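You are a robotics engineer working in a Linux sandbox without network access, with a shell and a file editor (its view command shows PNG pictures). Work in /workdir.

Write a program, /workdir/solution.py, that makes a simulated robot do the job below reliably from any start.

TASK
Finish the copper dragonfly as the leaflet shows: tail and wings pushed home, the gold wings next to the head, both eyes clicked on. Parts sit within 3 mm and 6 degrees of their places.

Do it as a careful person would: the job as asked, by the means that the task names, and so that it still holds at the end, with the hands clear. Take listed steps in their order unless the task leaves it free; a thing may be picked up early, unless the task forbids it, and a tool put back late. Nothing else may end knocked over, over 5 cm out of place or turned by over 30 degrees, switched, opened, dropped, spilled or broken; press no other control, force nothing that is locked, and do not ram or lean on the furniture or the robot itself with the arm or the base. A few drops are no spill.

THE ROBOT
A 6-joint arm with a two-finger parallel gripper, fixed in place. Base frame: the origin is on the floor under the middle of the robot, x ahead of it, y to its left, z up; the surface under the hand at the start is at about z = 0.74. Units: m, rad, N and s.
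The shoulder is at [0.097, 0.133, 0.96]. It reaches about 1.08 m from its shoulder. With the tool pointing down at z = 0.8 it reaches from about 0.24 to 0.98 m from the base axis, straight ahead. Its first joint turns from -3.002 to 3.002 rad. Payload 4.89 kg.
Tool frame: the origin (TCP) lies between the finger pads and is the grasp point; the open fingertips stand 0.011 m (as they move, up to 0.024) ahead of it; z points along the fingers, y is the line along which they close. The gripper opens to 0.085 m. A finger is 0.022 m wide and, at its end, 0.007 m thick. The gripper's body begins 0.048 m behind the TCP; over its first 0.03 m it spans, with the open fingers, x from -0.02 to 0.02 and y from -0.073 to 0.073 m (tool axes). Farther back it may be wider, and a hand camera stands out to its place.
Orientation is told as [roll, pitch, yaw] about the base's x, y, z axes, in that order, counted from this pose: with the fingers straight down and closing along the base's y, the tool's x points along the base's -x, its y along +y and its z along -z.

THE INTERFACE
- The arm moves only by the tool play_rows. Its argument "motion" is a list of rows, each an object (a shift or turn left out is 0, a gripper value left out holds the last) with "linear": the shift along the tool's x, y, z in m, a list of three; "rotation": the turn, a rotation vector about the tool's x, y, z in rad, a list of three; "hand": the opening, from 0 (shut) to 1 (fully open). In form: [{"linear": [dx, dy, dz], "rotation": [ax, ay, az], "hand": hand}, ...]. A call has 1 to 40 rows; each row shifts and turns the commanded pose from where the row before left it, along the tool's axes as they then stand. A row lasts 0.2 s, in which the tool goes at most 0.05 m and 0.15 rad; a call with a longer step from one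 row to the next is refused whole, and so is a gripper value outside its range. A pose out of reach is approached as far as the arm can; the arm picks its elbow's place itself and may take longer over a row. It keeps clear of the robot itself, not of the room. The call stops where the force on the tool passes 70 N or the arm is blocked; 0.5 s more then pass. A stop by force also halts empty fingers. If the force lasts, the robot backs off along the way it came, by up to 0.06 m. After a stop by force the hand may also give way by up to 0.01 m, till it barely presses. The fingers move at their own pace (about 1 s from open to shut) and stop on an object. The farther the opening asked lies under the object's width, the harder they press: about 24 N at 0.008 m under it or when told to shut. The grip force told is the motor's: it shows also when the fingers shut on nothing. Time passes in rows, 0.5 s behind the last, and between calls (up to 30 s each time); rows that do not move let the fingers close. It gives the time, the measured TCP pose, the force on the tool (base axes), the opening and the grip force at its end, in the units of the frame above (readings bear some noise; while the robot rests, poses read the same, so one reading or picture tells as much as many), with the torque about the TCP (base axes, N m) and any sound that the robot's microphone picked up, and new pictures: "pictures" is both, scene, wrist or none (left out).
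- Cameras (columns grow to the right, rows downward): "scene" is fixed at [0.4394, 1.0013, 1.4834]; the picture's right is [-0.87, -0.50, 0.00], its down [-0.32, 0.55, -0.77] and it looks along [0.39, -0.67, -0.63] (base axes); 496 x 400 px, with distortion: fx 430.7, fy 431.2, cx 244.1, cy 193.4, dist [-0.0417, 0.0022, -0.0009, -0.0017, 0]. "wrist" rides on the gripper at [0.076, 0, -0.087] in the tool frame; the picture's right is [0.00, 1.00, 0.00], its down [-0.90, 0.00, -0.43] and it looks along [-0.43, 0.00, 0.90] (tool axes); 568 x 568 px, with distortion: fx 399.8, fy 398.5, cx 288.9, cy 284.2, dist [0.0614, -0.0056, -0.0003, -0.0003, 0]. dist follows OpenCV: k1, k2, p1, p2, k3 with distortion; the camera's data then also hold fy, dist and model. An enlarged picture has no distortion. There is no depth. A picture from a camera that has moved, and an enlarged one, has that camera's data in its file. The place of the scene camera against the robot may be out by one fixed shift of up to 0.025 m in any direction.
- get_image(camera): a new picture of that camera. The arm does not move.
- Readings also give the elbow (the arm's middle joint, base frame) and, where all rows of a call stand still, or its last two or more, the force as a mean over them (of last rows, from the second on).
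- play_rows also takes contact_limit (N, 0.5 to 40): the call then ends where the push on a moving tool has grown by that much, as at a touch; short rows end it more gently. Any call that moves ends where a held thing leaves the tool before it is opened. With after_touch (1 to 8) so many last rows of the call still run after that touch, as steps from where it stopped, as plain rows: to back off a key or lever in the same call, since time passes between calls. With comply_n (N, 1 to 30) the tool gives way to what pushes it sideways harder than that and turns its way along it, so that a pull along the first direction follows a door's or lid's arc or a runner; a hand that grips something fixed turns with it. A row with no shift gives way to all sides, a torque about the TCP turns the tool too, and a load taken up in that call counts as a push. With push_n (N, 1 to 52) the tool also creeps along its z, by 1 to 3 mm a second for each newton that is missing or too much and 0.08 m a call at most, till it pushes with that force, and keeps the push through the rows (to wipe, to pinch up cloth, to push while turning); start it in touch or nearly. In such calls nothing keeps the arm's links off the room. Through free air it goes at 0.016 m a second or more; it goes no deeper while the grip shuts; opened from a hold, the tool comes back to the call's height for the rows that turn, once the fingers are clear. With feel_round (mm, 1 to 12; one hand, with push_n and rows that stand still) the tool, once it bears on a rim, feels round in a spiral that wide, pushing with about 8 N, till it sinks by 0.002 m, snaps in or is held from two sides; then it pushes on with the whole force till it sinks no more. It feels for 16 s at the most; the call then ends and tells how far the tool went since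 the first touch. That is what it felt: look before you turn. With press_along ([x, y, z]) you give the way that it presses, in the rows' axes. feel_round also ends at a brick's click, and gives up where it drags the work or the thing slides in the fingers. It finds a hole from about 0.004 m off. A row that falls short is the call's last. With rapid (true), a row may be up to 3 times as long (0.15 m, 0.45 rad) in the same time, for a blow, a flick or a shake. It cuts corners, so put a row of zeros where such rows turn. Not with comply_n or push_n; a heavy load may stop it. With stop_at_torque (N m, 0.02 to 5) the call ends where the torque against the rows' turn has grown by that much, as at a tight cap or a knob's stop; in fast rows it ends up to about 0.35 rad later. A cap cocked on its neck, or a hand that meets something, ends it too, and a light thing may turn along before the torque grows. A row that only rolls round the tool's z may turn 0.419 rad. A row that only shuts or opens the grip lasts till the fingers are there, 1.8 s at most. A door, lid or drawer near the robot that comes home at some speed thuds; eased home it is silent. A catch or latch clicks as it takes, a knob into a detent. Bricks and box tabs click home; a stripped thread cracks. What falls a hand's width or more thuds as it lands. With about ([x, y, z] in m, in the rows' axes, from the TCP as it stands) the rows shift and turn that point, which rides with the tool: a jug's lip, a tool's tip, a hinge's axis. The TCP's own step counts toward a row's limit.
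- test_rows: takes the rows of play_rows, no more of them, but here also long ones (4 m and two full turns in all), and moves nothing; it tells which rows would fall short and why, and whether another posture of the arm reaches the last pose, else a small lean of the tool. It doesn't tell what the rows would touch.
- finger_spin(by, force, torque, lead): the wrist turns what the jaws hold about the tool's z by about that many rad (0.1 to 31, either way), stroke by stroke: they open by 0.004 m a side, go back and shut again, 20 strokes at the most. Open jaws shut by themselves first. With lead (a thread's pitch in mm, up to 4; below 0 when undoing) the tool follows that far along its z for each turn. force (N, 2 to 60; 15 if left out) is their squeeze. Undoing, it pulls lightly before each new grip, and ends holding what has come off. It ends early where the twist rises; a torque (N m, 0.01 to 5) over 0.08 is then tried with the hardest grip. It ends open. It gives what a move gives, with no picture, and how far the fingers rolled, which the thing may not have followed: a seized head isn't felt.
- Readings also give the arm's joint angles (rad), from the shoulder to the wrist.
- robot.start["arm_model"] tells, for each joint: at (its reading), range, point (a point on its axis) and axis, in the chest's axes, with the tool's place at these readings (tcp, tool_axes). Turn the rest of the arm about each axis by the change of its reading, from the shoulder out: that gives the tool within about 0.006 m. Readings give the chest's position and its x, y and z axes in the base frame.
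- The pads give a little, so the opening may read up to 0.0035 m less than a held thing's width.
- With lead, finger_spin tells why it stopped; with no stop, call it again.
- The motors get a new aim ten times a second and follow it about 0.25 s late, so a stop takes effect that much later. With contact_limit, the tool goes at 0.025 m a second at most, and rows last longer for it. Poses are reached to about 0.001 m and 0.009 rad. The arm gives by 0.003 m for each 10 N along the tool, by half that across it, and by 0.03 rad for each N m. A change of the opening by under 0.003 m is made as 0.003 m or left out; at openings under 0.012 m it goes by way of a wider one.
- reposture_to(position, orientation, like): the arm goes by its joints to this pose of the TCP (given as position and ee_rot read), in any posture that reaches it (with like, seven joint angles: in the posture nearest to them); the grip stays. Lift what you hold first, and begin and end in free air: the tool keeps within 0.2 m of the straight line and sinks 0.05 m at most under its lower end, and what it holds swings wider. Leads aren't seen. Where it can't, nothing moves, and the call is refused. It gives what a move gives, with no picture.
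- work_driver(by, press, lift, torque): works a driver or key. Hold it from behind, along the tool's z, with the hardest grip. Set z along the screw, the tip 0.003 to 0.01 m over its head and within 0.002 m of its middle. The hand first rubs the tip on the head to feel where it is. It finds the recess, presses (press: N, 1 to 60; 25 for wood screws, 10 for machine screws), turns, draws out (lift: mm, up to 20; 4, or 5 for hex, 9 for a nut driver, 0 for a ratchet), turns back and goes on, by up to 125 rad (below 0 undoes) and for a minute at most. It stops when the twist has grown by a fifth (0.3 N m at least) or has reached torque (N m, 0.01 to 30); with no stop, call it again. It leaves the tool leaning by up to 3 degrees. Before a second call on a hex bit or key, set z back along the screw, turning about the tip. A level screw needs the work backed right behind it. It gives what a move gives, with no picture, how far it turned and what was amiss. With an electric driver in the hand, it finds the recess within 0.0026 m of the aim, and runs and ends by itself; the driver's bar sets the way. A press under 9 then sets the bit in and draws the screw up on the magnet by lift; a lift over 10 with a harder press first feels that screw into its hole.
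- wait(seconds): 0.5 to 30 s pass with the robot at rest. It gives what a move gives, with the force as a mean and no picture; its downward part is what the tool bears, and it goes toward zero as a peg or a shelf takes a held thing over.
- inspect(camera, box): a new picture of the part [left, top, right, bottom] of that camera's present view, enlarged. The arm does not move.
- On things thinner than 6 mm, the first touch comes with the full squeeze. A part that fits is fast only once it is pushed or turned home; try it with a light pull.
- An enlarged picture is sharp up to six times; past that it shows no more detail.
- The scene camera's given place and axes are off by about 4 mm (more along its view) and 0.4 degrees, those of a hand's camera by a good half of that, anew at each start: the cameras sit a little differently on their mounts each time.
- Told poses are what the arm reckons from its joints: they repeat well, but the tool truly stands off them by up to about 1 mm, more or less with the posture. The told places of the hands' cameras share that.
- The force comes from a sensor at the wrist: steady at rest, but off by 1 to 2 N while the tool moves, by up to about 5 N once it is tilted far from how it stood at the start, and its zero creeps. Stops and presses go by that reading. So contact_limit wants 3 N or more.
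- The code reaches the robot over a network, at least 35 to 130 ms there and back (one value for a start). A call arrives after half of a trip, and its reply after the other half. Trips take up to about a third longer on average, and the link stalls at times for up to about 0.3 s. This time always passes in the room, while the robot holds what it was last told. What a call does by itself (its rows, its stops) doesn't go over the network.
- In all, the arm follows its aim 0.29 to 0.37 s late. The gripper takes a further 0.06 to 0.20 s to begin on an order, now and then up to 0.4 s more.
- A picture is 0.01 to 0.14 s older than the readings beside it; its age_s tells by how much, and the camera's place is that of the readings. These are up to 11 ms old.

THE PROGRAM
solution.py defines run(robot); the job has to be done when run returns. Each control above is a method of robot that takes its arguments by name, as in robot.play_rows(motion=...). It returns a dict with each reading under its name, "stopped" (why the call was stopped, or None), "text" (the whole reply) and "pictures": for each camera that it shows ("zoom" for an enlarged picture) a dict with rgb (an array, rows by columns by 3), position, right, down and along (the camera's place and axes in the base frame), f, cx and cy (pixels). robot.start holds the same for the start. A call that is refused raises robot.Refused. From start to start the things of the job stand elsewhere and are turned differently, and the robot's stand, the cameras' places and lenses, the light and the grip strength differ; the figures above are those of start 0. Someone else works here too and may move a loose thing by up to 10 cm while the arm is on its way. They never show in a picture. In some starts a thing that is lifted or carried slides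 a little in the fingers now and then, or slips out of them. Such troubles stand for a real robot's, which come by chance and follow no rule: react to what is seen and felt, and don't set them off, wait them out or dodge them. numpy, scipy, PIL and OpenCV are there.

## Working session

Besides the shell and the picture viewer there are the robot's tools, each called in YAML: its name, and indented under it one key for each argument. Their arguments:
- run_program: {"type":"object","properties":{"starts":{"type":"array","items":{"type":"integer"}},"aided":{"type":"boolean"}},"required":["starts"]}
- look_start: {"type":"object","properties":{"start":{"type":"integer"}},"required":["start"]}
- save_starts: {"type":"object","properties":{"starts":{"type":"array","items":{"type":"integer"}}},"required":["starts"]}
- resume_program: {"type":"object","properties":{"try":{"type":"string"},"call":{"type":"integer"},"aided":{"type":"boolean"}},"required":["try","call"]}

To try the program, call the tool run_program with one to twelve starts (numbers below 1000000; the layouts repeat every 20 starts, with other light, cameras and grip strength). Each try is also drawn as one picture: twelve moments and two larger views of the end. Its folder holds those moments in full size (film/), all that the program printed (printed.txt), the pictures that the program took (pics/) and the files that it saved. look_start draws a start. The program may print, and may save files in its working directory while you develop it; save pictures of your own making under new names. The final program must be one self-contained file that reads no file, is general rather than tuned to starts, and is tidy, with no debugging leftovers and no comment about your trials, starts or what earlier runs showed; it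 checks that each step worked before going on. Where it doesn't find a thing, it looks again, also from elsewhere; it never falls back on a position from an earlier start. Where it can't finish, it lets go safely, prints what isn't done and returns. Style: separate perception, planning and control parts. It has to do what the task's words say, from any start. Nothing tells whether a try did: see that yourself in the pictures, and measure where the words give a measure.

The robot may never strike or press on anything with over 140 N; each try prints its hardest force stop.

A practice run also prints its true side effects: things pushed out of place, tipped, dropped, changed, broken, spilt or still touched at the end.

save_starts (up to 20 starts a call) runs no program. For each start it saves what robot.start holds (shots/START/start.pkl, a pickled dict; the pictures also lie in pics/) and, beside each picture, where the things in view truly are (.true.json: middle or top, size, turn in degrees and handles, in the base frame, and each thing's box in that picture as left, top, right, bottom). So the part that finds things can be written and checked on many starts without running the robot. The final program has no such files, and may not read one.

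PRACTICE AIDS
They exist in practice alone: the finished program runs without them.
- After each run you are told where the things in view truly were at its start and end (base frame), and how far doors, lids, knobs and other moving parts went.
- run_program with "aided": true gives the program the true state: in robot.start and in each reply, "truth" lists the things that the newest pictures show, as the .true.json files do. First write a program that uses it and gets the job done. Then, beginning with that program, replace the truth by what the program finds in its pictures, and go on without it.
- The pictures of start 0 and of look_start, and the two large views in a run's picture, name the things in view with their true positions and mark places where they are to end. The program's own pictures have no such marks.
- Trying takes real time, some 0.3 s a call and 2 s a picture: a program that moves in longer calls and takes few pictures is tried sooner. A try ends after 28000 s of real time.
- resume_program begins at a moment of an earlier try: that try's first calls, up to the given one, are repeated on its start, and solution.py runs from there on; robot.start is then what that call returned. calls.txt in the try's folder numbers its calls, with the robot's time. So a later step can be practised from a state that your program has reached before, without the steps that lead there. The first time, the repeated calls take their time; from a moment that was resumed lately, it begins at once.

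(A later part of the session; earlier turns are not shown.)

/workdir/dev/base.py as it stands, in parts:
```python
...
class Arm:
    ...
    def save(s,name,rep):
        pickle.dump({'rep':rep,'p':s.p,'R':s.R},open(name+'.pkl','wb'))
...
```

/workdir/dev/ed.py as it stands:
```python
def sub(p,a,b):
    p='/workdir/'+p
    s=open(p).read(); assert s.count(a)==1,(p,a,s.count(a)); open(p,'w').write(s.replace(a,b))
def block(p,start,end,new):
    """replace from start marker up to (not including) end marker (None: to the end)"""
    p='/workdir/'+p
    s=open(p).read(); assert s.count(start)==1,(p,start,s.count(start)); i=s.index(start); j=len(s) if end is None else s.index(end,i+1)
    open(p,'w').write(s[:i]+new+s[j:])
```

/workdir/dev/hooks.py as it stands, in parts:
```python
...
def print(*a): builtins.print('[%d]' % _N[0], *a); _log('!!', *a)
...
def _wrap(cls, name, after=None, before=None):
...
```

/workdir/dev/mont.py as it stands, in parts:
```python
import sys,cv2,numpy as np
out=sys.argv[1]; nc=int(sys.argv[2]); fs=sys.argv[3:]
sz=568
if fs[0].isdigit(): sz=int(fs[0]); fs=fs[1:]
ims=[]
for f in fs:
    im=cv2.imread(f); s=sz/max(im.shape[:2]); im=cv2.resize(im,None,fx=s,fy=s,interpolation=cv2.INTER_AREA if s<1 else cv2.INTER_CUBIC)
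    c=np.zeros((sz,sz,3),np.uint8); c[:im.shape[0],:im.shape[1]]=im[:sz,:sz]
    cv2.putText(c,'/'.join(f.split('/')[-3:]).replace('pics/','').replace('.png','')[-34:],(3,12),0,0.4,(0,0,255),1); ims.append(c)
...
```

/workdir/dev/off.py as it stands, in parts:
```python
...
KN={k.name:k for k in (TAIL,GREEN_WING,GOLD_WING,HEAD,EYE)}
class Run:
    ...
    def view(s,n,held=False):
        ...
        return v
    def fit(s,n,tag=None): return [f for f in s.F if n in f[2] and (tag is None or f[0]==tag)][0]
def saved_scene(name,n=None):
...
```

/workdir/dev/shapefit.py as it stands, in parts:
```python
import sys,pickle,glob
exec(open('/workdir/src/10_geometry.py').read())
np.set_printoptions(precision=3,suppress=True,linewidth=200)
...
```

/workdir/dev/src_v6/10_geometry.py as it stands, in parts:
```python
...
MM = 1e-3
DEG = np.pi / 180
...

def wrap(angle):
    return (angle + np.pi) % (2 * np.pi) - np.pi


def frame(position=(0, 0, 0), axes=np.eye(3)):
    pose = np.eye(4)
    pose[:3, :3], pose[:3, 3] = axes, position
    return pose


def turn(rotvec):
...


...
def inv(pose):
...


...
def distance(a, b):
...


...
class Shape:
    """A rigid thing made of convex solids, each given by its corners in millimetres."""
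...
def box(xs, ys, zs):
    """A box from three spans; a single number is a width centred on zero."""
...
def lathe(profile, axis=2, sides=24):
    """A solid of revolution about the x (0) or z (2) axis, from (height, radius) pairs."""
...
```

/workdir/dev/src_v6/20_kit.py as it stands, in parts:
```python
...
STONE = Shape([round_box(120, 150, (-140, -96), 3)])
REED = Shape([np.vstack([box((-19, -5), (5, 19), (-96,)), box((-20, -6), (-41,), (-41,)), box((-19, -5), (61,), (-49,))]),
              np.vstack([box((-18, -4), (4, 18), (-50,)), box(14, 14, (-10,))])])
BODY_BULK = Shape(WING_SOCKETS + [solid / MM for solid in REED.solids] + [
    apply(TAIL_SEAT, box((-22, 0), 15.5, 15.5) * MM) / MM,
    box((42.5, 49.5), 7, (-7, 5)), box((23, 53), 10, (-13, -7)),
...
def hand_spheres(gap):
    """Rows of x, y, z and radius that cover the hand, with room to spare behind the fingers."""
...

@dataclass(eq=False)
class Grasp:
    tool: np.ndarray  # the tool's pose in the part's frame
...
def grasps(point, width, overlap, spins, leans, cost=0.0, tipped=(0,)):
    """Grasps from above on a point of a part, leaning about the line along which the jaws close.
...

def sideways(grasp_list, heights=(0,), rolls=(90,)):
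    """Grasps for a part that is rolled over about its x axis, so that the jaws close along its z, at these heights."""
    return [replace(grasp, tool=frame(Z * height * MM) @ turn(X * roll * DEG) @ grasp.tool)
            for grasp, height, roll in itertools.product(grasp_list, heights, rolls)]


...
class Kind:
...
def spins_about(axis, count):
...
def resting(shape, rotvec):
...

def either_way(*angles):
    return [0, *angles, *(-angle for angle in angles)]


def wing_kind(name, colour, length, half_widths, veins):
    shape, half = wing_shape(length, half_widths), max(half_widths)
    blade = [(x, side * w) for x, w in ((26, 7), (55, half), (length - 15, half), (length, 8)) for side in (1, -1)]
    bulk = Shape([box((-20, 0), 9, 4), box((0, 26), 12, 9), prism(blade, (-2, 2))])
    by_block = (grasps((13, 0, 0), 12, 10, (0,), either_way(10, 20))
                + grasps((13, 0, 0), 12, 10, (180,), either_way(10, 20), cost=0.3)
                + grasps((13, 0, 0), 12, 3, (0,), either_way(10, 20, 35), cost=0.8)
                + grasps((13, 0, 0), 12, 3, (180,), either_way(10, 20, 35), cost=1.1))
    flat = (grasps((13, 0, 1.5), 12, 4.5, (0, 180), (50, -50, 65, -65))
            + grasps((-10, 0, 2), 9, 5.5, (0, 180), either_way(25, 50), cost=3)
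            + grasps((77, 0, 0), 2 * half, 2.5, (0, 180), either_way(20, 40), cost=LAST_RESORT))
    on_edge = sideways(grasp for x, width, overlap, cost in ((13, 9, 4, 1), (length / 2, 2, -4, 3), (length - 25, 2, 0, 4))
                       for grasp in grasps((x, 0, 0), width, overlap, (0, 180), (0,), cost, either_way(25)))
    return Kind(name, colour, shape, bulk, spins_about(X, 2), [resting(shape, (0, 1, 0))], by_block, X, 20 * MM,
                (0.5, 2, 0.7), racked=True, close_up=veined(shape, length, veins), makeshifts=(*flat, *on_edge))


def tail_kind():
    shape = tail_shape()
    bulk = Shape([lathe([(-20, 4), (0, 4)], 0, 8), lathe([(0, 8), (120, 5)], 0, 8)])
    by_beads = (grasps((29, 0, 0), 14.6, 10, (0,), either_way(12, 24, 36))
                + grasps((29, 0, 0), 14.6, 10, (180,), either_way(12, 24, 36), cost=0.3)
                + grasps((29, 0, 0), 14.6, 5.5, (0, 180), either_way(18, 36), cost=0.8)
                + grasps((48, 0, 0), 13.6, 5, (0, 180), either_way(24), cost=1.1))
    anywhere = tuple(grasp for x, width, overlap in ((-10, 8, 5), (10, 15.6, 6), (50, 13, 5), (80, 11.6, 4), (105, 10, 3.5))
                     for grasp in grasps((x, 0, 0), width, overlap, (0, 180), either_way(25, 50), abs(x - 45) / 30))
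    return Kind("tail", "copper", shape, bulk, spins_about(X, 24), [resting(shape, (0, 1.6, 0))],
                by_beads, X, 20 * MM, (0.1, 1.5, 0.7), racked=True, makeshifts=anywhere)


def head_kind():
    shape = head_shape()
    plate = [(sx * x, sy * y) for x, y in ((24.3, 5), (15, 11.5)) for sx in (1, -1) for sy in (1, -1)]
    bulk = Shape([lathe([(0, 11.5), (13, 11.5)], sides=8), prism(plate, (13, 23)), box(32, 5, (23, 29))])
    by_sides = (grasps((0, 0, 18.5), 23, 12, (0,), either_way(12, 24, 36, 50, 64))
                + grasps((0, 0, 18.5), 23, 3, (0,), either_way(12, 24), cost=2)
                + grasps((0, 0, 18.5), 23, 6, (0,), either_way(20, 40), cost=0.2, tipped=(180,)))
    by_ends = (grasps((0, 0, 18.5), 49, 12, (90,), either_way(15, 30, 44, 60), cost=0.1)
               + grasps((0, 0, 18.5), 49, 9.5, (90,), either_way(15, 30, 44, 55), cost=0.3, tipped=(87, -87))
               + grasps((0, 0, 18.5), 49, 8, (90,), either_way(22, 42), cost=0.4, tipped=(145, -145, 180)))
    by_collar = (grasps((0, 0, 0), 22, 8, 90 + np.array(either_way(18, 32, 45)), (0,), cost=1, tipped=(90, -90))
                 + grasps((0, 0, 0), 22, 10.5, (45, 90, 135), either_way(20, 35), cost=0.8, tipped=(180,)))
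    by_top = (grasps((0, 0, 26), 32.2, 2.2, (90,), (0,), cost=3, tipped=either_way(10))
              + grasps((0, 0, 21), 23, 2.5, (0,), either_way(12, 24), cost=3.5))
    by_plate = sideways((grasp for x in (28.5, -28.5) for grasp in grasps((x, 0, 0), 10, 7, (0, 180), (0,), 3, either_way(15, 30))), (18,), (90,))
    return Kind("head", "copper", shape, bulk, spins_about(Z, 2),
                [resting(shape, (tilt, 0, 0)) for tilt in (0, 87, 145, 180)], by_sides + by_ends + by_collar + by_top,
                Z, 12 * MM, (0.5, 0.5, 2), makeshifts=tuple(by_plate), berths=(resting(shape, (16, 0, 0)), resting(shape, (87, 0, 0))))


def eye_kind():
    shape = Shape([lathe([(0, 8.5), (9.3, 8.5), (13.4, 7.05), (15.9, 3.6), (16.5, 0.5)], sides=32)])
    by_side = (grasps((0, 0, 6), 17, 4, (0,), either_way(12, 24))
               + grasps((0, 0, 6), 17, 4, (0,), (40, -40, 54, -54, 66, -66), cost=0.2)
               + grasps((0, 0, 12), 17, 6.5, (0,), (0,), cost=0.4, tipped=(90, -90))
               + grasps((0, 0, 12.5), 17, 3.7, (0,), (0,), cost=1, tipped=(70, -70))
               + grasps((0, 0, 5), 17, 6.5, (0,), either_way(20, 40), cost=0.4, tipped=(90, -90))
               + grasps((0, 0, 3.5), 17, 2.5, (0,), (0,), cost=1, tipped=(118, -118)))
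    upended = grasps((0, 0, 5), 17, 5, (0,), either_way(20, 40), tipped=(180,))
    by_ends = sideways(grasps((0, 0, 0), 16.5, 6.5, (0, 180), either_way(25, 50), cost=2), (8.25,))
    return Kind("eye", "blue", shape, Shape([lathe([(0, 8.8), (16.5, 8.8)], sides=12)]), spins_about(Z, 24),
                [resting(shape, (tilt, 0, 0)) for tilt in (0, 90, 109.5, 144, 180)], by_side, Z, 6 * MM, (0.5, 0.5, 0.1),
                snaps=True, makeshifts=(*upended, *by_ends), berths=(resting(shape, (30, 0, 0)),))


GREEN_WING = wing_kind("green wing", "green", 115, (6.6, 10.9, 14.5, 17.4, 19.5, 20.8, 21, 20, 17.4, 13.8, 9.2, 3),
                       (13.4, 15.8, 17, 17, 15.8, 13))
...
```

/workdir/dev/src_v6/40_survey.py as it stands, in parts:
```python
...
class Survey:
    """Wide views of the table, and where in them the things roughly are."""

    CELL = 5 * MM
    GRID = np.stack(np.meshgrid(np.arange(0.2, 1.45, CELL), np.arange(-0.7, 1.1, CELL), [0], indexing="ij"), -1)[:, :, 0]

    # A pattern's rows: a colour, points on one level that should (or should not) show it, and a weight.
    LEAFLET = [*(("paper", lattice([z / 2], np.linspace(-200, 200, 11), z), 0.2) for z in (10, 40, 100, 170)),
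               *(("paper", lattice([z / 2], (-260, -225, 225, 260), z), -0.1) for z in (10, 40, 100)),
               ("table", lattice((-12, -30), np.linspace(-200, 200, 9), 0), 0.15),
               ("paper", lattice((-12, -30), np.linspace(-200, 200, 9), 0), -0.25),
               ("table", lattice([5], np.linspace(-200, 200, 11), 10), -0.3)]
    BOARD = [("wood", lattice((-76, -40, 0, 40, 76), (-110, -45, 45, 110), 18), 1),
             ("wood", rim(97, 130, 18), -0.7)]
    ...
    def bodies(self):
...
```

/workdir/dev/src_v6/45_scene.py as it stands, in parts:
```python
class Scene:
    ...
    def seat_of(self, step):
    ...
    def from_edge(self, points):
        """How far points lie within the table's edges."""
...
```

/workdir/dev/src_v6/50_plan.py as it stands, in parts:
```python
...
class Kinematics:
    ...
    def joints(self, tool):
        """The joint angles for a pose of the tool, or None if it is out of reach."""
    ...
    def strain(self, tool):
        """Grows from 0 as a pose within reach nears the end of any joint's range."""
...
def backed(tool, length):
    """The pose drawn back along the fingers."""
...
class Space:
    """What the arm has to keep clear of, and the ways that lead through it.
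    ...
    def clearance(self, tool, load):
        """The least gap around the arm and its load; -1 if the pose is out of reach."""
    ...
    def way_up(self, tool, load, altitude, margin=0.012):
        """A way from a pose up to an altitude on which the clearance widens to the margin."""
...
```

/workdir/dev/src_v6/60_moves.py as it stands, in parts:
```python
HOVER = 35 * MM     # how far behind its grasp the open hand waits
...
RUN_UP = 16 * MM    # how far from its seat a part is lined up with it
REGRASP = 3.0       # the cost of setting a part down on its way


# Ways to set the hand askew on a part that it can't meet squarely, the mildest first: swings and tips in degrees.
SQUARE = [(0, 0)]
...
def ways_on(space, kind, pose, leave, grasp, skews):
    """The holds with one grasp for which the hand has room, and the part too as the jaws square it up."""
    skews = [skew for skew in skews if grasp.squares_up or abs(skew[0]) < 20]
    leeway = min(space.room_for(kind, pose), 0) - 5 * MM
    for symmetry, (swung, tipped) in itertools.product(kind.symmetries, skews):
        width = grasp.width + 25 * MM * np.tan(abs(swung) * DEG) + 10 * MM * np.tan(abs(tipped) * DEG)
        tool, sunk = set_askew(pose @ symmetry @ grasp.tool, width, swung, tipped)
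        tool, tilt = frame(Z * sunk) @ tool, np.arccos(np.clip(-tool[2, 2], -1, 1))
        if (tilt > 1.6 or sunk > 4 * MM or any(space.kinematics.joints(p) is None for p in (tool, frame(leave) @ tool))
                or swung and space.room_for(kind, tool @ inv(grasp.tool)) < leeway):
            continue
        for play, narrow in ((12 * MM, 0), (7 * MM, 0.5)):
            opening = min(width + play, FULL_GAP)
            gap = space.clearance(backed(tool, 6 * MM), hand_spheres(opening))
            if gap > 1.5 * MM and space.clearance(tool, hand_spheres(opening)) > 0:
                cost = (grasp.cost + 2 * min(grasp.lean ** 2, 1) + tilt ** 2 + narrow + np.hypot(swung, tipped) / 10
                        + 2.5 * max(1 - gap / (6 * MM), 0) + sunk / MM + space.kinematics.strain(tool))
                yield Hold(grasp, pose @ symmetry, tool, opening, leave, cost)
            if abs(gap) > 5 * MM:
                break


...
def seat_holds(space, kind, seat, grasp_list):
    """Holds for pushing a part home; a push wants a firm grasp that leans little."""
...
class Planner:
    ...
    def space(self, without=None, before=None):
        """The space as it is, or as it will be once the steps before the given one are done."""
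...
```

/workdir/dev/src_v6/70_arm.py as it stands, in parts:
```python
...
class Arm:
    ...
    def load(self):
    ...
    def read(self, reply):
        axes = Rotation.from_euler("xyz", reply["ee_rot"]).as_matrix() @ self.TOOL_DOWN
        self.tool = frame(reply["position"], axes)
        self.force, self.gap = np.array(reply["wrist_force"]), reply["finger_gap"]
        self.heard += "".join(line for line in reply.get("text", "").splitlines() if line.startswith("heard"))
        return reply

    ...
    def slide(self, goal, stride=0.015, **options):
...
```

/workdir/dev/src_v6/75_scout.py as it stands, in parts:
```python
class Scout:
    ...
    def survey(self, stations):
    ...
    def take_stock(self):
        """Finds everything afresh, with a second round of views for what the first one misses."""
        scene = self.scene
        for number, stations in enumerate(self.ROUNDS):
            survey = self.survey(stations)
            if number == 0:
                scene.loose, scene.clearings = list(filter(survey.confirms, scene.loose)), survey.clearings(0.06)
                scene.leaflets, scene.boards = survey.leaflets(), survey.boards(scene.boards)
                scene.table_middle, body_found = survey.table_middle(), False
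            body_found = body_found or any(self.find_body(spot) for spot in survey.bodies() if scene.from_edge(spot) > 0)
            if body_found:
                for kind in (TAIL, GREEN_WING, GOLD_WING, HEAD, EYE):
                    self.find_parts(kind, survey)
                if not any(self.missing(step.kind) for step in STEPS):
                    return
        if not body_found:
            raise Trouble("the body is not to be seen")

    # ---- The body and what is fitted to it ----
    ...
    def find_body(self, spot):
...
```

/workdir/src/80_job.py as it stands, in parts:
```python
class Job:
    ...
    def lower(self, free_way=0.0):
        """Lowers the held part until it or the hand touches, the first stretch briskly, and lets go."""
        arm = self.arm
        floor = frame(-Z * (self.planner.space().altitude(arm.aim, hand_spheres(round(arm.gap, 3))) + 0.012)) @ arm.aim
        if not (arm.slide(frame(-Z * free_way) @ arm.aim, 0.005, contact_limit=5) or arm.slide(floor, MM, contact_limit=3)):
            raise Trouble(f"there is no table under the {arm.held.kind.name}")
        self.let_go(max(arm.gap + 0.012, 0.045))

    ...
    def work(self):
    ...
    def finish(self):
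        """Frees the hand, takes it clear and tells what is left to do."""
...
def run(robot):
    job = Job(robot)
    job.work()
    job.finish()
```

```bash
cd /workdir && cat dev/hooks.py; for s in 42 44 47; do echo == $s; grep -n -B8 -A6 "can't be fitted" runs/030_start$s/log.txt | cut -c1-220; done
```

```text
# ---------------- dev hooks (not part of the final file) ----------------
import pickle, time, traceback, builtins
np.set_printoptions(precision=1, suppress=True, linewidth=200)
_LOG = open('log.txt', 'w'); _N = [0, 0]; _VIEWS = {}; _FITS = []
def _log(*a): builtins.print('[%d]' % _N[0], *a, file=_LOG, flush=True)
def print(*a): builtins.print('[%d]' % _N[0], *a); _log('!!', *a)
def _d(a, b):
    d = inv(a) @ b
    return '%s %s' % (d[:3, 3] / MM, rotvec_of(d) / DEG)
_NAMES = {id(BODY): 'body', **{id(sh): k.name for k in (TAIL, GREEN_WING, GOLD_WING, HEAD, EYE) for sh in (k.shape, k.close_up) if sh}}
_refine = refine; _R = []
def refine(shape, pose, views, *a, **k):
    f = _refine(shape, pose, views, *a, **k)
    if id(shape) in _NAMES:
        sc = k.get('screens', a[4] if len(a) > 4 else ())
        _R.append((f, shape, views, sc, pose))
    return f
def _last(tag):
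    if not _R: return 'nofit'
    f, shape, views, sc, p0 = max(_R, key=lambda r: r[0].score); n = len(_R); first = _R[0][4]; _R.clear(); cnt = []
    for v in views:
        im = v.rgb.copy(); _, px, nr = v.outline(shape, f.pose, sc); cnt.append(len(px))
        if len(px):
            for q, o in zip(px, np.abs(v.edges_near(px, nr, 4)).min(1) < 1.3):
                cv2.circle(im, tuple(np.round(q * 16).astype(int)), 20, (0, 255, 255) if o else (255, 0, 0), -1, cv2.LINE_AA, 4)
        cv2.imwrite('o%03d_%s.jpg' % (v.num, tag.replace(' ', '')), im[:, :, ::-1])
    _FITS.append((tag, _NAMES[id(shape)], [v.num for v in views], first, f.pose, f.score))
    return 's=%.2f n=%s x%d' % (f.score, cnt, n)
def _wrap(cls, name, after=None, before=None):
    old = getattr(cls, name)
    def new(self, *a, **k):
        b = before(self, *a, **k) if before else None
        try: r = old(self, *a, **k)
        except Trouble:
            if after: after(self, 'TROUBLE', b, *a, **k)
            raise
        if after: after(self, r, b, *a, **k)
        return r
    setattr(cls, name, new)
def _view(s, r, b, p):
    r.num = _N[0]; _N[1] += 1
    _VIEWS[r.num] = ({**p, 'shift': s.camera_shift, 'rgb': cv2.imencode('.png', np.asarray(p['rgb'], np.uint8))[1]}, s.tool, s.gap, s.mount_error, (s.held.kind.name, s.held.pose) if s.held else None)
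_wrap(Arm, 'view', _view)
_wrap(Scout, 'survey', lambda s, r, b, st: _log('survey'))
_wrap(Scout, 'find_body', lambda s, r, b, spot: _log('find_body', r, _last('fb'), spot / MM, s.scene.table))
_wrap(Scout, 'find_part', lambda s, r, b, k, spot: _log('find_part', k.name, r, _last('fp'), spot / MM, *((s.scene.loose[-1].middle / MM, 'z', s.scene.loose[-1].pose[2, :3].round(2).tolist()) if r and r != 'TROUBLE' and s.scene.loose else ())))
_wrap(Scout, 'track_body', lambda s, r, b, *a: _log('  body', r, _last('tb'), _d(b, s.scene.body)), lambda s, *a: s.scene.body)
_wrap(Scout, 'track_fitted', lambda s, r, b, st, *a: _log('  fitted', st.name, r, _last('tf' + st.name), _d(s.scene.seat_of(st), s.scene.pose_of(st))))
_wrap(Scout, 'track_part', lambda s, r, b, p, *a: _log('  part', p.kind.name, r or '', _last('tp'), _d(b, p.pose)), lambda s, p, *a: p.pose)
_wrap(Scout, 'track_held', lambda s, r, b, *a: _log('  held', r, _last('th'), _d(b, s.arm.held.pose), 'gap %.1f' % (s.arm.gap / MM)), lambda s, *a: s.arm.held.pose)
_wrap(Job, 'take', None, lambda s, m: _log('TAKE', m.part.kind.name, [*m.part.kind.grasps, *m.part.kind.makeshifts].index(m.pick.grasp), 'cost %.1f' % m.cost, 'stopover' if m.stopover else '', 'skew', rotvec_of(inv(m.pick.pose @ m.pick.grasp.tool) @ m.pick.tool) / DEG, 'w %.0f' % (m.pick.grasp.width / MM)))
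_SCENES = []
def _dump(s, st):
    c = s.scene
    _SCENES.append((_N[0], STEPS.index(st), dict(table=c.table, table_middle=c.table_middle, body=c.body, clearings=c.clearings, fitted={STEPS.index(k): v for k, v in c.fitted.items()}, loose=[(p.kind.name, p.pose) for p in c.loose], boards=[(len(b.solids), p) for b, p in c.boards], leaflets=[p for _, p in c.leaflets])))
    pickle.dump(_SCENES, open('scenes.pkl', 'wb'))
_wrap(Job, 'advance', None, _dump)
_wrap(Job, 'push', lambda s, r, b, st: _log('PUSH', st.name, r, apply(inv(s.scene.seat_of(st)) @ s.arm.tool @ s.arm.held.pose, (0, 0, 0)) / MM if s.arm.held else '', 'F', s.scene.seat_of(st)[:3, :3].T @ (s.arm.force - b), s.arm.heard, _LAST[0]['grasp_force'], (_LAST[0]['stopped'] or 'NOSTOP')[:17]), lambda s, st: s.arm.force)
for _n in ('put_aside', 'lay_down', 'push_again', 'press'):
    _wrap(Job, _n, (lambda n: lambda s, r, b, *a: (_log if n == 'lay_down' else print)(n, r or '', ''))(_n))
def _fol(s, r, b, *a, **k):
    if not r and (distance(s.aim, s.tool) > 2 * MM or np.linalg.norm(rotvec_of(inv(s.aim) @ s.tool)) > 0.01): _log('    miss', _d(s.aim, s.tool))
_wrap(Arm, 'follow', _fol)
#Job.ATTEMPTS = 9
_LAST = [None]; _run = run
def run(robot):
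    class W:
        start = robot.start; Refused = robot.Refused
        def __getattr__(s, k):
            def call(**kw):
                r = getattr(robot, k)(**kw); _N[0] += 1
                if k == 'play_rows':
                    _LAST[0] = r
                    h = [l for l in r['text'].splitlines() if l.startswith('heard')]
                    if (r['stopped'] and k == 'play_rows' and kw.get('contact_limit') not in (7, 17)) or h: _log('    stop:', (r['stopped'] or '')[:50], h or '')
                return r
            return call
    t0 = time.time(); c0 = time.process_time()
    try: _run(W())
    finally:
        pickle.dump((_VIEWS, _FITS), open('views.pkl', 'wb'))
        builtins.print('pictures', _N[1], 'real %.0f cpu %.0f' % (time.time() - t0, time.process_time() - c0))
== 42
63-[184]   fitted left green wing True s=0.88 n=[82] x1 [ 0.1 -0.  -0. ] [ 0.1 -0.7 -0.1]
64-[184]   fitted right green wing True s=0.97 n=[109] x1 [ 0.3  0.  -0. ] [-0.1  1.4  0.3]
65-[184] TAKE gold wing 0 cost 1.1  skew [0. 0. 0.] w 12
66-[186]   part gold wing  s=0.96 n=[283] x1 [-0.1  0.1 -0.2] [ 0.3 -0.2 -0. ]
67-[190]   part gold wing  s=0.88 n=[298] x1 [-0.1  0.3  0.5] [-0.   0.4  0. ]
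68-[198]   held True s=0.91 n=[278] x1 [-0.1 -0.3 -1.1] [-0.2 -0.1  0.1] gap 11.8
69-[200]   body None s=0.89 n=[392] x1 [-0.3 -0.5  0. ] [ 0. -0.  0.]
70-[201]   held True s=0.77 n=[89] x243 [ 9.1 -0.1  4.3] [-0.2 59.4 -0.4] gap 11.8
71:[201] !! Looking again, as the left gold wing can't be fitted as it sits in the fingers.
72-[207]     stop: stopped in row 30: the force on the tool changed b 
73-[208]     stop:  ['heard: thud']
74-[215] find_part gold wing True s=0.98 n=[234, 180, 154] x22 [ 707.9 -200.5  804.7] [ 642.8 -201.3  743.4] z [-0.03, -0.0, 1.0]
75-[215] !! put_aside  
76-[228] survey
77-[230] find_body True s=0.91 n=[362] x4 [690.  245.  879.9] 0.7398572135616134
== 44
119-[295]   fitted left eye True s=1.00 n=[46] x1 [ 0.  -0.   0.2] [ 0. -0.  0.]
120-[295] TAKE eye 0 cost 0.0  skew [0. 0. 0.] w 17
121-[297]   part eye  s=0.95 n=[83] x1 [ 0.1 -0.2 -0. ] [-0.  -0.  -0.3]
122-[301]   part eye  s=0.98 n=[130] x1 [ 0.4 -0.1 -0. ] [ 0.1 -0.5 -0.3]
123-[308]   held True s=0.96 n=[69] x1 [ 0.   0.4 -0.1] [ 0. -0.  0.] gap 16.3
124-[310]   body None s=0.96 n=[354] x1 [ 0.3 -0.2 -0. ] [-0.  0.  0.]
125-[310]   fitted head True s=0.84 n=[171] x1 [-0.   0.1  0.1] [-0.2 -0.   0.6]
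126-[311]   held True s=0.77 n=[25] x664 [-6.8  1.2 -0.1] [ 1.5 59.2 -0.6] gap 8.0
127:[311] !! Looking again, as the right eye can't be fitted as it sits in the fingers.
128-[313]     miss [-1.7  0.7  1.3] [-0.1 -0.1 -0.1]
129-[315]     stop: stopped in row 28: the force on the tool changed b 
130-[322] find_part eye True s=0.98 n=[89] x7 [640.  451.8 748. ] [652.1 432.2 748. ] z [-0.0, 1.0, 0.0]
131-[322] !! put_aside  
132-[334]     miss [ 1.4 -0.2 -2.1] [-0.1  0.1  0.4]
133-[335] survey
== 47
18-[71]   body None s=0.89 n=[155] x1 [-0.3  0.5 -0. ] [ 0.  -0.  -0.1]
19-[75] PUSH tail True [ 0.3  0.3 -0.2] F [ 0.7 -1.5 -0.6]  35.8 stopped in row 29
20-[79]   body None s=0.91 n=[332] x1 [-0.1 -0.2 -0. ] [-0.   0.   0.1]
21-[79]   fitted tail True s=0.97 n=[92] x1 [ 0.6  0.  -0. ] [0.  0.9 0.1]
22-[79] TAKE green wing 0 cost 1.5  skew [0. 0. 0.] w 12
23-[81]   part green wing  s=0.86 n=[272] x1 [-0.1 -0.2  0.1] [ 0.   0.1 -0. ]
24-[85]   part green wing  s=0.93 n=[214] x1 [ 0.2  0.  -0. ] [ 0. -0. -0.]
25-[92]   held True s=0.87 n=[272] x1 [-0.  -0.4 -0.6] [-0.   0.2 -0.1] gap 11.9
26:[92] !! Looking again, as the left green wing can't be fitted as it sits in the fingers.
27-[98]     stop: stopped in row 39: the force on the tool changed b 
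28-[105] find_part green wing True s=0.98 n=[230] x7 [ 827.5 -220.   749.1] [ 826.8 -219.2  742. ] z [-0.03, -0.0, 1.0]
29-[105] !! put_aside  
30-[118] survey
31-[119]     miss [ 0.5 -0.2  1.9] [0.5 0.1 0.1]
32-[120] find_body True s=0.91 n=[382] x4 [880.  200.  878.6] 0.7386491179902659
```

```bash
cd /workdir && ls runs/030_start42/o20[01]* runs/030_start44/o31[01]* && python dev/mont.py pics/a.png 4 400 runs/030_start42/o200_tb.jpg runs/030_start42/o201_th.jpg runs/030_start44/o310_tb.jpg runs/030_start44/o311_th.jpg; cat dev/off.py; cat dev/t26.py
```

```text
runs/030_start42/o200_tb.jpg
runs/030_start42/o201_th.jpg
runs/030_start44/o310_tb.jpg
runs/030_start44/o310_tfhead.jpg
runs/030_start44/o311_th.jpg
import glob,pickle,sys,time
for _f in sorted(glob.glob('/workdir/src/*.py')): exec(compile(open(_f).read(),_f,'exec'))
np.set_printoptions(precision=2,suppress=True,linewidth=200)
def load(i):
    f=[g for g in glob.glob(f'/workdir/runs/00[789]_start{i}/data.pkl')][0]
    return pickle.load(open(f,'rb'))
def start(i): return pickle.load(open(f'/workdir/shots/{i}/start.pkl','rb'))
def mont(ims,nc,out='/workdir/pics/a.png',s=1):
    ims=list(ims)
    while len(ims)%nc: ims.append(0*ims[0])
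    im=np.vstack([np.hstack(ims[i:i+nc]) for i in range(0,len(ims),nc)])
    cv2.imwrite(out,cv2.resize(im,None,fx=s,fy=s,interpolation=cv2.INTER_AREA)[:,:,::-1])
def overlay(view,items,text=''):
    im=view.rgb.copy()
    for shape,pose in items:
        _,px,n=view.outline(shape,pose)
        if len(px):
            ok=np.abs(view.edges_near(px,n,4)).min(1)<1.3
            for q,o in zip(px,ok): cv2.circle(im,tuple(np.round(q*16).astype(int)),22,(0,255,255) if o else (255,0,0),-1,cv2.LINE_AA,4)
    cv2.putText(im,text,(5,25),0,0.8,(255,0,255),2)
    return im
def mkview(p,tool,gap,err=np.eye(4)): return View(p,camera_pose(p)@err,tool,[(finger_shape(gap),np.eye(4))])
KIND={'narrow gold wing':GOLD_WING,'broad green wing':GREEN_WING,'jointed tail':TAIL,'dragonfly head':HEAD,'bead eye':EYE}
def true_scene(i):
    import os
    T,log=load(i); sc=Scene()
    for t in T:
        P=frame([*t['centre'][:2],.74])@turn(Z*t['yaw']*DEG); n=t['name']
        if 'body' in n: sc.body=frame(Z*.14)@P@turn(-Z*np.pi/2)
        elif 'board' in n: sc.boards.append((board_bulk(1 if 'tail' in n else -1),P))
        elif 'leaf' in n: sc.leaflets.append((LEAFLET_BULK,P@frame((0,-.095,0))@turn(Z*np.pi/2)))
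        else:
            k=KIND[n]
            if k.racked: A=frame(Z*.034)
            else: A=frame(Z*(.018 if t['foot_top_z'][0]>.75 else 0))@(turn(Z*np.pi*(i!=15))@k.rests[1] if t['tilt']>40 else k.rests[0])
            sc.loose.append(Part(k,P@frame(-apply(A,k.shape.middle)*(1,1,0))@A))
    f=f'/tmp/clear{i}.npy'
    if not os.path.exists(f): np.save(f,Survey([mkview(p,t,g) for tag,p,t,g in log[:3]],0.74).clearings(0.06))
    sc.clearings=np.load(f)
    f=f'/tmp/tab{i}.npz'
    if not os.path.exists(f):
        R=Run(sorted(glob.glob(f'/workdir/runs/0[12][019]_start{i}/views.pkl'))[-1].split('/')[3]); s=Survey([R.view(n) for n in sorted(R.V)[:6]],0.74)
        np.savez(f,m=s.table_middle(),c=s.clearings(0.06))
    sc.table_middle,sc.clearings=np.load(f)['m'],np.load(f)['c']
    return sc
KN={k.name:k for k in (TAIL,GREEN_WING,GOLD_WING,HEAD,EYE)}
class Run:
    def __init__(s,name):
        s.V,s.F=pickle.load(open(glob.glob(f'/workdir/runs/{name}/views.pkl')[0],'rb'))
    def view(s,n,held=False):
        p,tool,gap,err,h=s.V[n]
        p={**p,'rgb':cv2.imdecode(p['rgb'],1)}
        v=View(p,p.get('shift',np.eye(4))@camera_pose(p)@err,tool,[(finger_shape(gap),np.eye(4))]+([(KN[h[0]].shape,h[1])] if held and h else []))
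        v.tool,v.gap,v.held=tool,gap,(Part(KN[h[0]],h[1]) if h else None)
        return v
    def fit(s,n,tag=None): return [f for f in s.F if n in f[2] and (tag is None or f[0]==tag)][0]
def saved_scene(name,n=None):
    S=pickle.load(open(f'/workdir/runs/{name}/scenes.pkl','rb')); _,k,d=[s for s in S if n is None or s[0]<=n][-1]; sc=Scene(); sc.__dict__.update(d)
    sc.fitted={STEPS[i]:p for i,p in d['fitted'].items()}; sc.loose=[Part(KN[a],p) for a,p in d['loose']]
    sc.boards=[({7:board_bulk(1),6:board_bulk(-1),1:BOARD}[a],p) for a,p in d['boards']]; sc.leaflets=[(LEAFLET_BULK,p) for p in d['leaflets']]
    return STEPS[k],sc,Planner(Kinematics(start(int(name.split('start')[1])%20)),sc)
exec(open('/workdir/dev/off.py').read())
for name in sys.argv[1:]:
    st,sc,pl=saved_scene(name); k=st.kind; part=[p for p in sc.loose if p.kind is k][-1]; sp=pl.space(part)
    names=['table']+[ {id(BODY_BULK):'body',id(LEAFLET_BULK):'leaf',**{id(q.bulk):q.name for q in KN.values()}}.get(id(sh),'board')+str(j) for sh,_ in sp.obstacles for j in range(len(sh.planes))]
    res=[]
    for gi,g in enumerate([*k.grasps,*k.makeshifts]):
        for s in k.symmetries:
          for sk in SQUARE+(ASKEW[0] if len(k.symmetries)<3 else []):
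            tool,sunk=set_askew(part.pose@s@g.tool,g.width,*sk); tool=frame(Z*sunk)@tool
            if tool[2,2]>0 or sunk>4*MM or pl.kinematics.joints(tool) is None: continue
            h=hand_spheres(g.width+7*MM); S=np.vstack([np.c_[apply(tool,h[:,:3]),h[:,3]],pl.kinematics.posture(pl.kinematics.joints(tool))[1]])
            H=np.maximum.reduceat(S[:,:3]@sp.planes[:,:3].T+sp.planes[:,3],sp.firsts,axis=1)-S[:,3:]
            a,b=np.unravel_index(H.argmin(),H.shape); res.append((H.min()/MM,gi,sk,names[b],(h[a]/MM).round().tolist() if a<len(h) else 'arm'))
    res.sort(reverse=True)
    print(name,k.name,(apply(inv(sc.body),part.pose[:3,3])/MM).round(),part.pose[2,:3],'z',(part.middle[2]-sc.table)/MM,'picks',len(pl.picks(sp,part)),'seats',len(seat_holds(sp,k,sc.seat_of(st),k.grasps)))
    for r in res[:3]: print('    %.1f'%r[0],*r[1:])
```

View /workdir/pics/a.png

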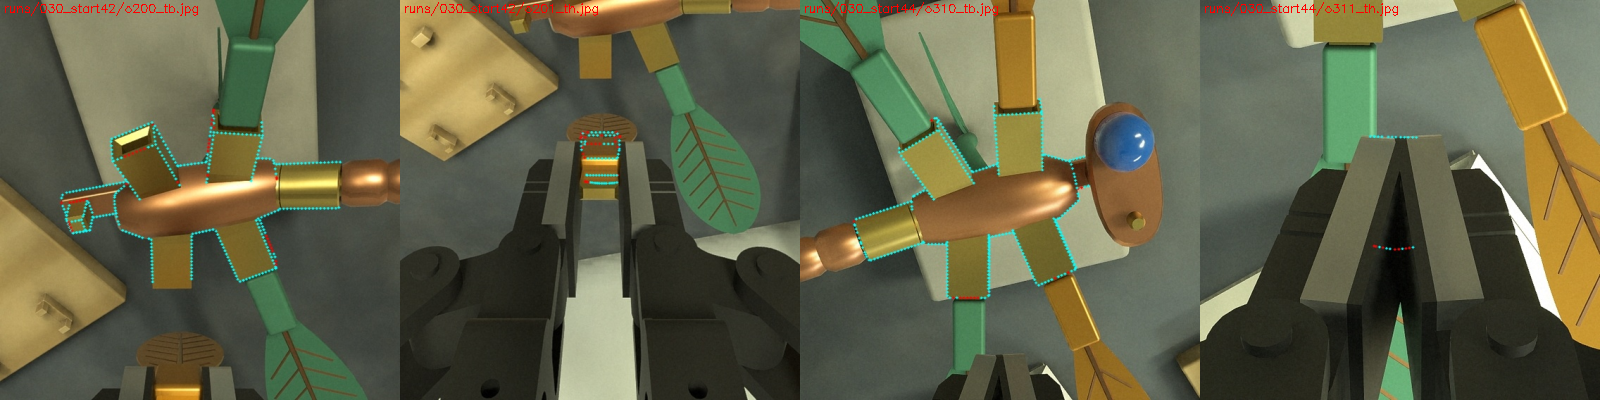

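```bash
cd /workdir && cat > dev/t27.py <<'EOF'
exec(open('/workdir/dev/off.py').read())
name,n=sys.argv[1],int(sys.argv[2])
st,sc,pl=saved_scene(name,n); R=Run(name); v=R.view(n); k=st.kind
f=R.fit(n); held=inv(v.tool)@f[4]
part=min([p for p in sc.loose if p.kind is k],key=lambda p:distance(p.pose,f[4])); sc.loose.remove(part)
sp=pl.space(st); seat=sc.seat_of(st); leave=seat[:3,:3]@k.axis*(k.depth+RUN_UP)
print(st.name, {k.grasps.index(g):round(h.cost,2) for g,h in seat_holds(sp,k,seat,k.grasps).items()})
for g in (k.grasps[0],Grasp(inv(held),round(v.gap,3))):
    print('grasp',g.tool[:3,3]/MM)
    for s in k.symmetries:
        tool=seat@s@g.tool
        if tool[2,2]>0: continue
        for nm,p in (('tool',tool),('leave',frame(leave)@tool),('back',backed(tool,HOVER))):
            print(' ',nm,pl.kinematics.joints(p),sp.clearance(p,hand_spheres(0.024))/MM, bool(sp.way_up(p,hand_spheres(0.024),Space.SKY,0.006)))
print(pl.kinematics.low,pl.kinematics.high)
EOF
OMP_NUM_THREADS=1 python dev/t27.py 030_start47 92
```

```text
left green wing {0: np.float64(0.72), 1: np.float64(0.86), 2: np.float64(1.17), 5: np.float64(1.11), 8: np.float64(1.25), 9: np.float64(1.56), 11: np.float64(2.3), 12: np.float64(2.92), 13: np.float64(4.14), 21: np.float64(3.17), 22: np.float64(3.79), 23: np.float64(5.01)}
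grasp [13.   0.  14.2]
  tool [0.09 1.08 0.48 1.3  1.74 2.59] 4.49999754703834 True
  leave [0.07 0.95 0.71 1.4  1.75 2.56] 25.26582272290591 True
  back [0.1  1.17 0.21 1.12 1.74 2.59] 20.224586304926465 True
grasp [13.1   0.42 15.03]
  tool [0.09 1.09 0.45 1.27 1.74 2.59] 4.093827059076408 True
  leave [0.07 0.96 0.69 1.38 1.75 2.56] 25.505796262353233 True
  back None -1000.0 True
[-2.85 -1.54  0.2  -1.03  0.5  -2.93] [2.85 1.83 2.74 4.64 2.64 2.93]
```

```bash
cd /workdir && cat dev/t6.py && cat dev/ed.py && nproc && (for g in "0 1 2 3 4" "5 6 7 8 9" "10 11 12 13 14" "15 16 17 18 19"; do OMP_NUM_THREADS=1 python dev/t6.py $g > "/tmp/plan_before_${g%% *}.txt" 2>&1 & done; wait) && cat > /tmp/dumpg.py <<'EOF'
exec(open('/workdir/dev/off.py').read())
np.save(sys.argv[1],np.array([np.r_[g.tool.ravel(),g.width,g.cost,g.lean] for k in KN.values() for g in [*k.grasps,*k.makeshifts]]))
EOF
python /tmp/dumpg.py /tmp/g0.npy; cat /tmp/plan_before_15.txt | cut -c1-250
```

```text
exec(open('/workdir/dev/off.py').read())
def d(m):
    if m.pick is None: return 'NONE'
    return '%d/%.1f%s'%([*m.part.kind.grasps, *m.part.kind.makeshifts].index(m.pick.grasp),m.cost,'>(%.2f %.2f)'%tuple(m.stopover.pose[:2,3]) if m.stopover else '')
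for i in map(int,sys.argv[1:]):
    sc=true_scene(i); pl=Planner(Kinematics(start(i)),sc); t0=time.time(); o=[]
    for k in (HEAD,EYE):
        for n in range(4):
            ms=[m for m in pl.moves(k,True) if m.stopover]
            if not ms: break
            o.append('early '+k.name+' '+d(ms[0])); ms[0].part.pose=ms[0].stopover.pose
    for st in STEPS:
        for n in range(3):
            m=pl.moves(st.kind)[0]; o.append(st.kind.name[:2]+' '+d(m))
            if not m.stopover: break
            m.part.pose=m.stopover.pose
        sc.loose.remove(m.part); sc.fitted[st]=inv(sc.body)@sc.seat_of(st)
    print(i,' | '.join(o),'%.0fs'%(time.time()-t0),flush=True)
def sub(p,a,b):
    p='/workdir/'+p
    s=open(p).read(); assert s.count(a)==1,(p,a,s.count(a)); open(p,'w').write(s.replace(a,b))
def block(p,start,end,new):
    """replace from start marker up to (not including) end marker (None: to the end)"""
    p='/workdir/'+p
    s=open(p).read(); assert s.count(start)==1,(p,start,s.count(start)); i=s.index(start); j=len(s) if end is None else s.index(end,i+1)
    open(p,'w').write(s[:i]+new+s[j:])
2
15 early head 55/19.7>(0.84 0.24) | early head 35/10.4>(0.84 0.24) | ta 0/0.9 | gr 1/0.9 | gr 0/0.7 | go 8/1.6 | go 0/0.7 | he 26/0.9 | ey 3/1.2 | ey 1/0.5 126s
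16 ta 0/0.4 | gr 0/0.7 | gr 0/0.7 | go 9/2.2 | go 0/0.7 | he 21/0.2 | ey 0/0.0 | ey 3/0.5 67s
17 ta 0/0.5 | gr 0/0.7 | gr 0/0.7 | go 0/0.7 | go 0/0.7 | he 27/5.0 | ey 0/0.0 | ey 0/0.0 129s
18 ta 0/0.9 | gr 2/1.5 | gr 3/1.8 | go 2/1.5 | go 0/0.7 | he 38/4.1 | ey 0/0.0 | ey 1/0.5 44s
19 early head 1/12.4>(0.74 -0.28) | ta 0/0.1 | gr 3/1.8 | gr 9/2.2 | go 3/2.1 | go 2/1.5 | he 14/9.1 | ey 1/0.5 | ey 3/0.5 21s
```

```bash
cd /workdir && cat > /tmp/e.py <<'EOF'
exec(open('dev/ed.py').read())
K='src/20_kit.py'
block(K,'REED = Shape(','BODY_BULK =','''REED = Shape([np.vstack([box((-19, -5), (5, 19), (-96,)), box((-20, -6), (-41,), (-41,)),
                         box((-19, -5), (61,), (-49,))]),
              np.vstack([box((-18, -4), (4, 18), (-50,)), box(14, 14, (-10,))])])
''')
block(K,'def sideways(','@dataclass(eq=False)\nclass Kind','''def sideways(grasp_list, height=0):
    """Grasps for a part that is rolled over about its x axis, so that the jaws close along its z, at this height."""
    return [replace(grasp, tool=frame(Z * height * MM) @ turn(X * 90 * DEG) @ grasp.tool) for grasp in grasp_list]


''')
block(K,'    on_edge = sideways(','    return Kind(name','''    on_edge = sideways(grasps((13, 0, 0), 9, 4, (0, 180), (0,), cost=1, tipped=either_way(25))
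                       + grasps((length / 2, 0, 0), 2, -4, (0, 180), (0,), cost=3, tipped=either_way(25))
                       + grasps((length - 25, 0, 0), 2, 0, (0, 180), (0,), cost=4, tipped=either_way(25)))
''')
block(K,'    anywhere = tuple(','    return Kind("tail"','''    places = (-10, 8, 5), (10, 15.6, 6), (50, 13, 5), (80, 11.6, 4), (105, 10, 3.5)
    anywhere = tuple(grasp for x, width, overlap in places
                     for grasp in grasps((x, 0, 0), width, overlap, (0, 180), either_way(25, 50), abs(x - 45) / 30))
''')
block(K,'    by_plate = sideways(','def eye_kind','''    by_plate = sideways(grasps((28.5, 0, 0), 10, 7, (0, 180), (0,), cost=3, tipped=either_way(15, 30))
                        + grasps((-28.5, 0, 0), 10, 7, (0, 180), (0,), cost=3, tipped=either_way(15, 30)), height=18)
    return Kind("head", "copper", shape, bulk, spins_about(Z, 2), tilted(shape, 0, 87, 145, 180),
                by_sides + by_ends + by_collar + by_top, Z, 12 * MM, (0.5, 0.5, 2),
                makeshifts=tuple(by_plate), berths=tuple(tilted(shape, 16, 87)))


''')
block(K,'    by_ends = sideways(grasps((0, 0, 0), 16.5','GREEN_WING = wing_kind','''    by_ends = sideways(grasps((0, 0, 0), 16.5, 6.5, (0, 180), either_way(25, 50), cost=2), height=8.25)
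    return Kind("eye", "blue", shape, bulk, spins_about(Z, 24), tilted(shape, 0, 90, 109.5, 144, 180),
                by_side, Z, 6 * MM, (0.5, 0.5, 0.1), snaps=True,
                makeshifts=(*upended, *by_ends), berths=tuple(tilted(shape, 30)))


''')
sub(K,'''(16.5, 0.5)], sides=32)])
''','''(16.5, 0.5)], sides=32)])
    bulk = Shape([lathe([(0, 8.8), (16.5, 8.8)], sides=12)])
''')
sub(K,'''def either_way(''','''def tilted(shape, *tilts):
    return [resting(shape, (tilt, 0, 0)) for tilt in tilts]


def either_way(''')
sub('src/40_survey.py','''    GRID = np.stack(np.meshgrid(np.arange(0.2, 1.45, CELL), np.arange(-0.7, 1.1, CELL), [0], indexing="ij"), -1)[:, :, 0]
''','''    GRID = np.arange(0.2, 1.45, CELL)[:, None, None] * X + np.arange(-0.7, 1.1, CELL)[:, None] * Y
''')
sub('src/75_scout.py','''            body_found = body_found or any(self.find_body(spot) for spot in survey.bodies() if scene.from_edge(spot) > 0)
''','''            if not body_found:
                body_found = any(self.find_body(spot) for spot in survey.bodies() if scene.from_edge(spot) > 0)
''')
sub('src/80_job.py','''        if not (arm.slide(frame(-Z * free_way) @ arm.aim, 0.005, contact_limit=5) or arm.slide(floor, MM, contact_limit=3)):
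''','''        if not (arm.slide(frame(-Z * free_way) @ arm.aim, 0.005, contact_limit=5)
                or arm.slide(floor, MM, contact_limit=3)):
''')
M='src/60_moves.py'
sub(M,'''        if (tilt > 1.6 or sunk > 4 * MM or any(space.kinematics.joints(p) is None for p in (tool, frame(leave) @ tool))
''','''        stations = tool, frame(leave) @ tool, backed(tool, HOVER)
        if (tilt > 1.6 or sunk > 4 * MM or any(space.kinematics.joints(station) is None for station in stations)
''')
sub(M,'''+ sunk / MM + space.kinematics.strain(tool))''','''+ sunk / MM + max(map(space.kinematics.strain, stations)))''')
sub(M,'''REGRASP = 3.0       # the cost of setting a part down on its way


# Ways''','''REGRASP = 3.0       # the cost of setting a part down on its way

# Ways''')
sub('src/80_job.py','''    job.work()
    job.finish()''','''    try:
        job.work()
    finally:
        job.finish()''')
EOF
python /tmp/e.py && python /tmp/dumpg.py /tmp/g1.npy && python -c "
import numpy as np; print(np.abs(np.load('/tmp/g0.npy')-np.load('/tmp/g1.npy')).max())"; awk 'length>120 {print FILENAME": "FNR}' src/*.py
(for g in "0 1 2 3 4" "5 6 7 8 9" "10 11 12 13 14" "15 16 17 18 19"; do OMP_NUM_THREADS=1 python dev/t6.py $g > "/tmp/plan_after_${g%% *}.txt" 2>&1 & done; wait)
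for n in 0 5 10 15; do diff <(sed -E 's/ [0-9]+s$//; s#/[0-9.]+##g' /tmp/plan_before_$n.txt) <(sed -E 's/ [0-9]+s$//; s#/[0-9.]+##g' /tmp/plan_after_$n.txt); done; grep -c NONE /tmp/plan_after_*
```

```text
0.0
3c3
< 7 ta 0 | gr 0 | gr 0 | go 8 | go 0 | he 22 | ey 0 | ey 4
---
> 7 ta 0 | gr 1 | gr 0 | go 8 | go 0 | he 22 | ey 0 | ey 4
5c5
< 19 early head 1>(0.74 -0.28) | ta 0 | gr 3 | gr 9 | go 3 | go 2 | he 14 | ey 1 | ey 3
---
> 19 early head 1>(0.74 -0.28) | ta 0 | gr 3 | gr 9 | go 3 | go 2 | he 14 | ey 3 | ey 3
/tmp/plan_after_0.txt:0
/tmp/plan_after_10.txt:0
/tmp/plan_after_15.txt:0
/tmp/plan_after_5.txt:0
```

```bash
cd /workdir && cat src/*.py > /tmp/final.py && (python -m pyflakes /tmp/final.py 2>&1 | head); python - <<'EOF'
import ast,re,collections
s=open('/tmp/final.py').read(); t=ast.parse(s)
words=collections.Counter()
for n in ast.walk(t):
    if isinstance(n,ast.Name) and isinstance(n.ctx,ast.Load): words[n.id]+=1
    if isinstance(n,ast.Attribute) and isinstance(n.ctx,ast.Load): words[n.attr]+=1
for n in ast.walk(t):
    if isinstance(n,(ast.FunctionDef,ast.ClassDef)) and not words[n.name] and not n.name.startswith('__'): print('unused def',n.name)
    if isinstance(n,ast.Name) and isinstance(n.ctx,ast.Store) and not words[n.id] and n.id!='_': print('unused name',n.id,n.lineno)
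    if isinstance(n,ast.Attribute) and isinstance(n.ctx,ast.Store) and not words[n.attr]: print('unused attr',n.attr,n.lineno)
    if isinstance(n,ast.alias) and not words[(n.asname or n.name)]: print('unused import',n.name)
    if isinstance(n,ast.FunctionDef):
        loads={m.id for m in ast.walk(n) if isinstance(m,ast.Name) and isinstance(m.ctx,ast.Load)}
        for a in n.args.args:
            if a.arg not in loads and a.arg!='self': print('unused arg',n.name,a.arg)
        for m in ast.walk(n):
            if isinstance(m,ast.Name) and isinstance(m.ctx,ast.Store) and m.id not in loads and m.id!='_': print('unused local',n.name,m.id)
EOF
grep -n -i -E "trial|debug|truth|open\(|pickle|print\(|earlier run|layout" /tmp/final.py
```

```text
python3.13: No module named pyflakes
unused def wrap
unused def run
unused local match vote
unused local match vote
unused attr force 1488
unused name vote 813
unused name vote 815
2047:                print(f"Looking again, as {trouble}.")
2060:        print("Not done: " + ", ".join(left) + "." if left else "The dragonfly is finished.")
```

```bash
cd /workdir && cat > /tmp/e.py <<'EOF'
exec(open('dev/ed.py').read())
block('src/10_geometry.py','def wrap(','def frame(','')
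sub('src/70_arm.py','''        self.tool = frame(reply["position"], axes)
        self.force, self.gap = np.array(reply["wrist_force"]), reply["finger_gap"]
''','''        self.tool, self.gap = frame(reply["position"], axes), reply["finger_gap"]
''')
sub('dev/hooks.py',"_wrap(Arm, 'view', _view)","_wrap(Arm, 'view', _view)\n_wrap(Arm, 'read', lambda s, r, b, reply: setattr(s, 'force', np.array(reply['wrist_force'])))")
EOF
python /tmp/e.py && cat src/*.py > solution.py && python -c "import solution" && rm -rf __pycache__ && cp -r src dev/src_v7 && wc -l solution.py && md5sum solution.py
```

```text
2063 solution.py
720122adb1ddf22eda19204ee587218c  solution.py
```

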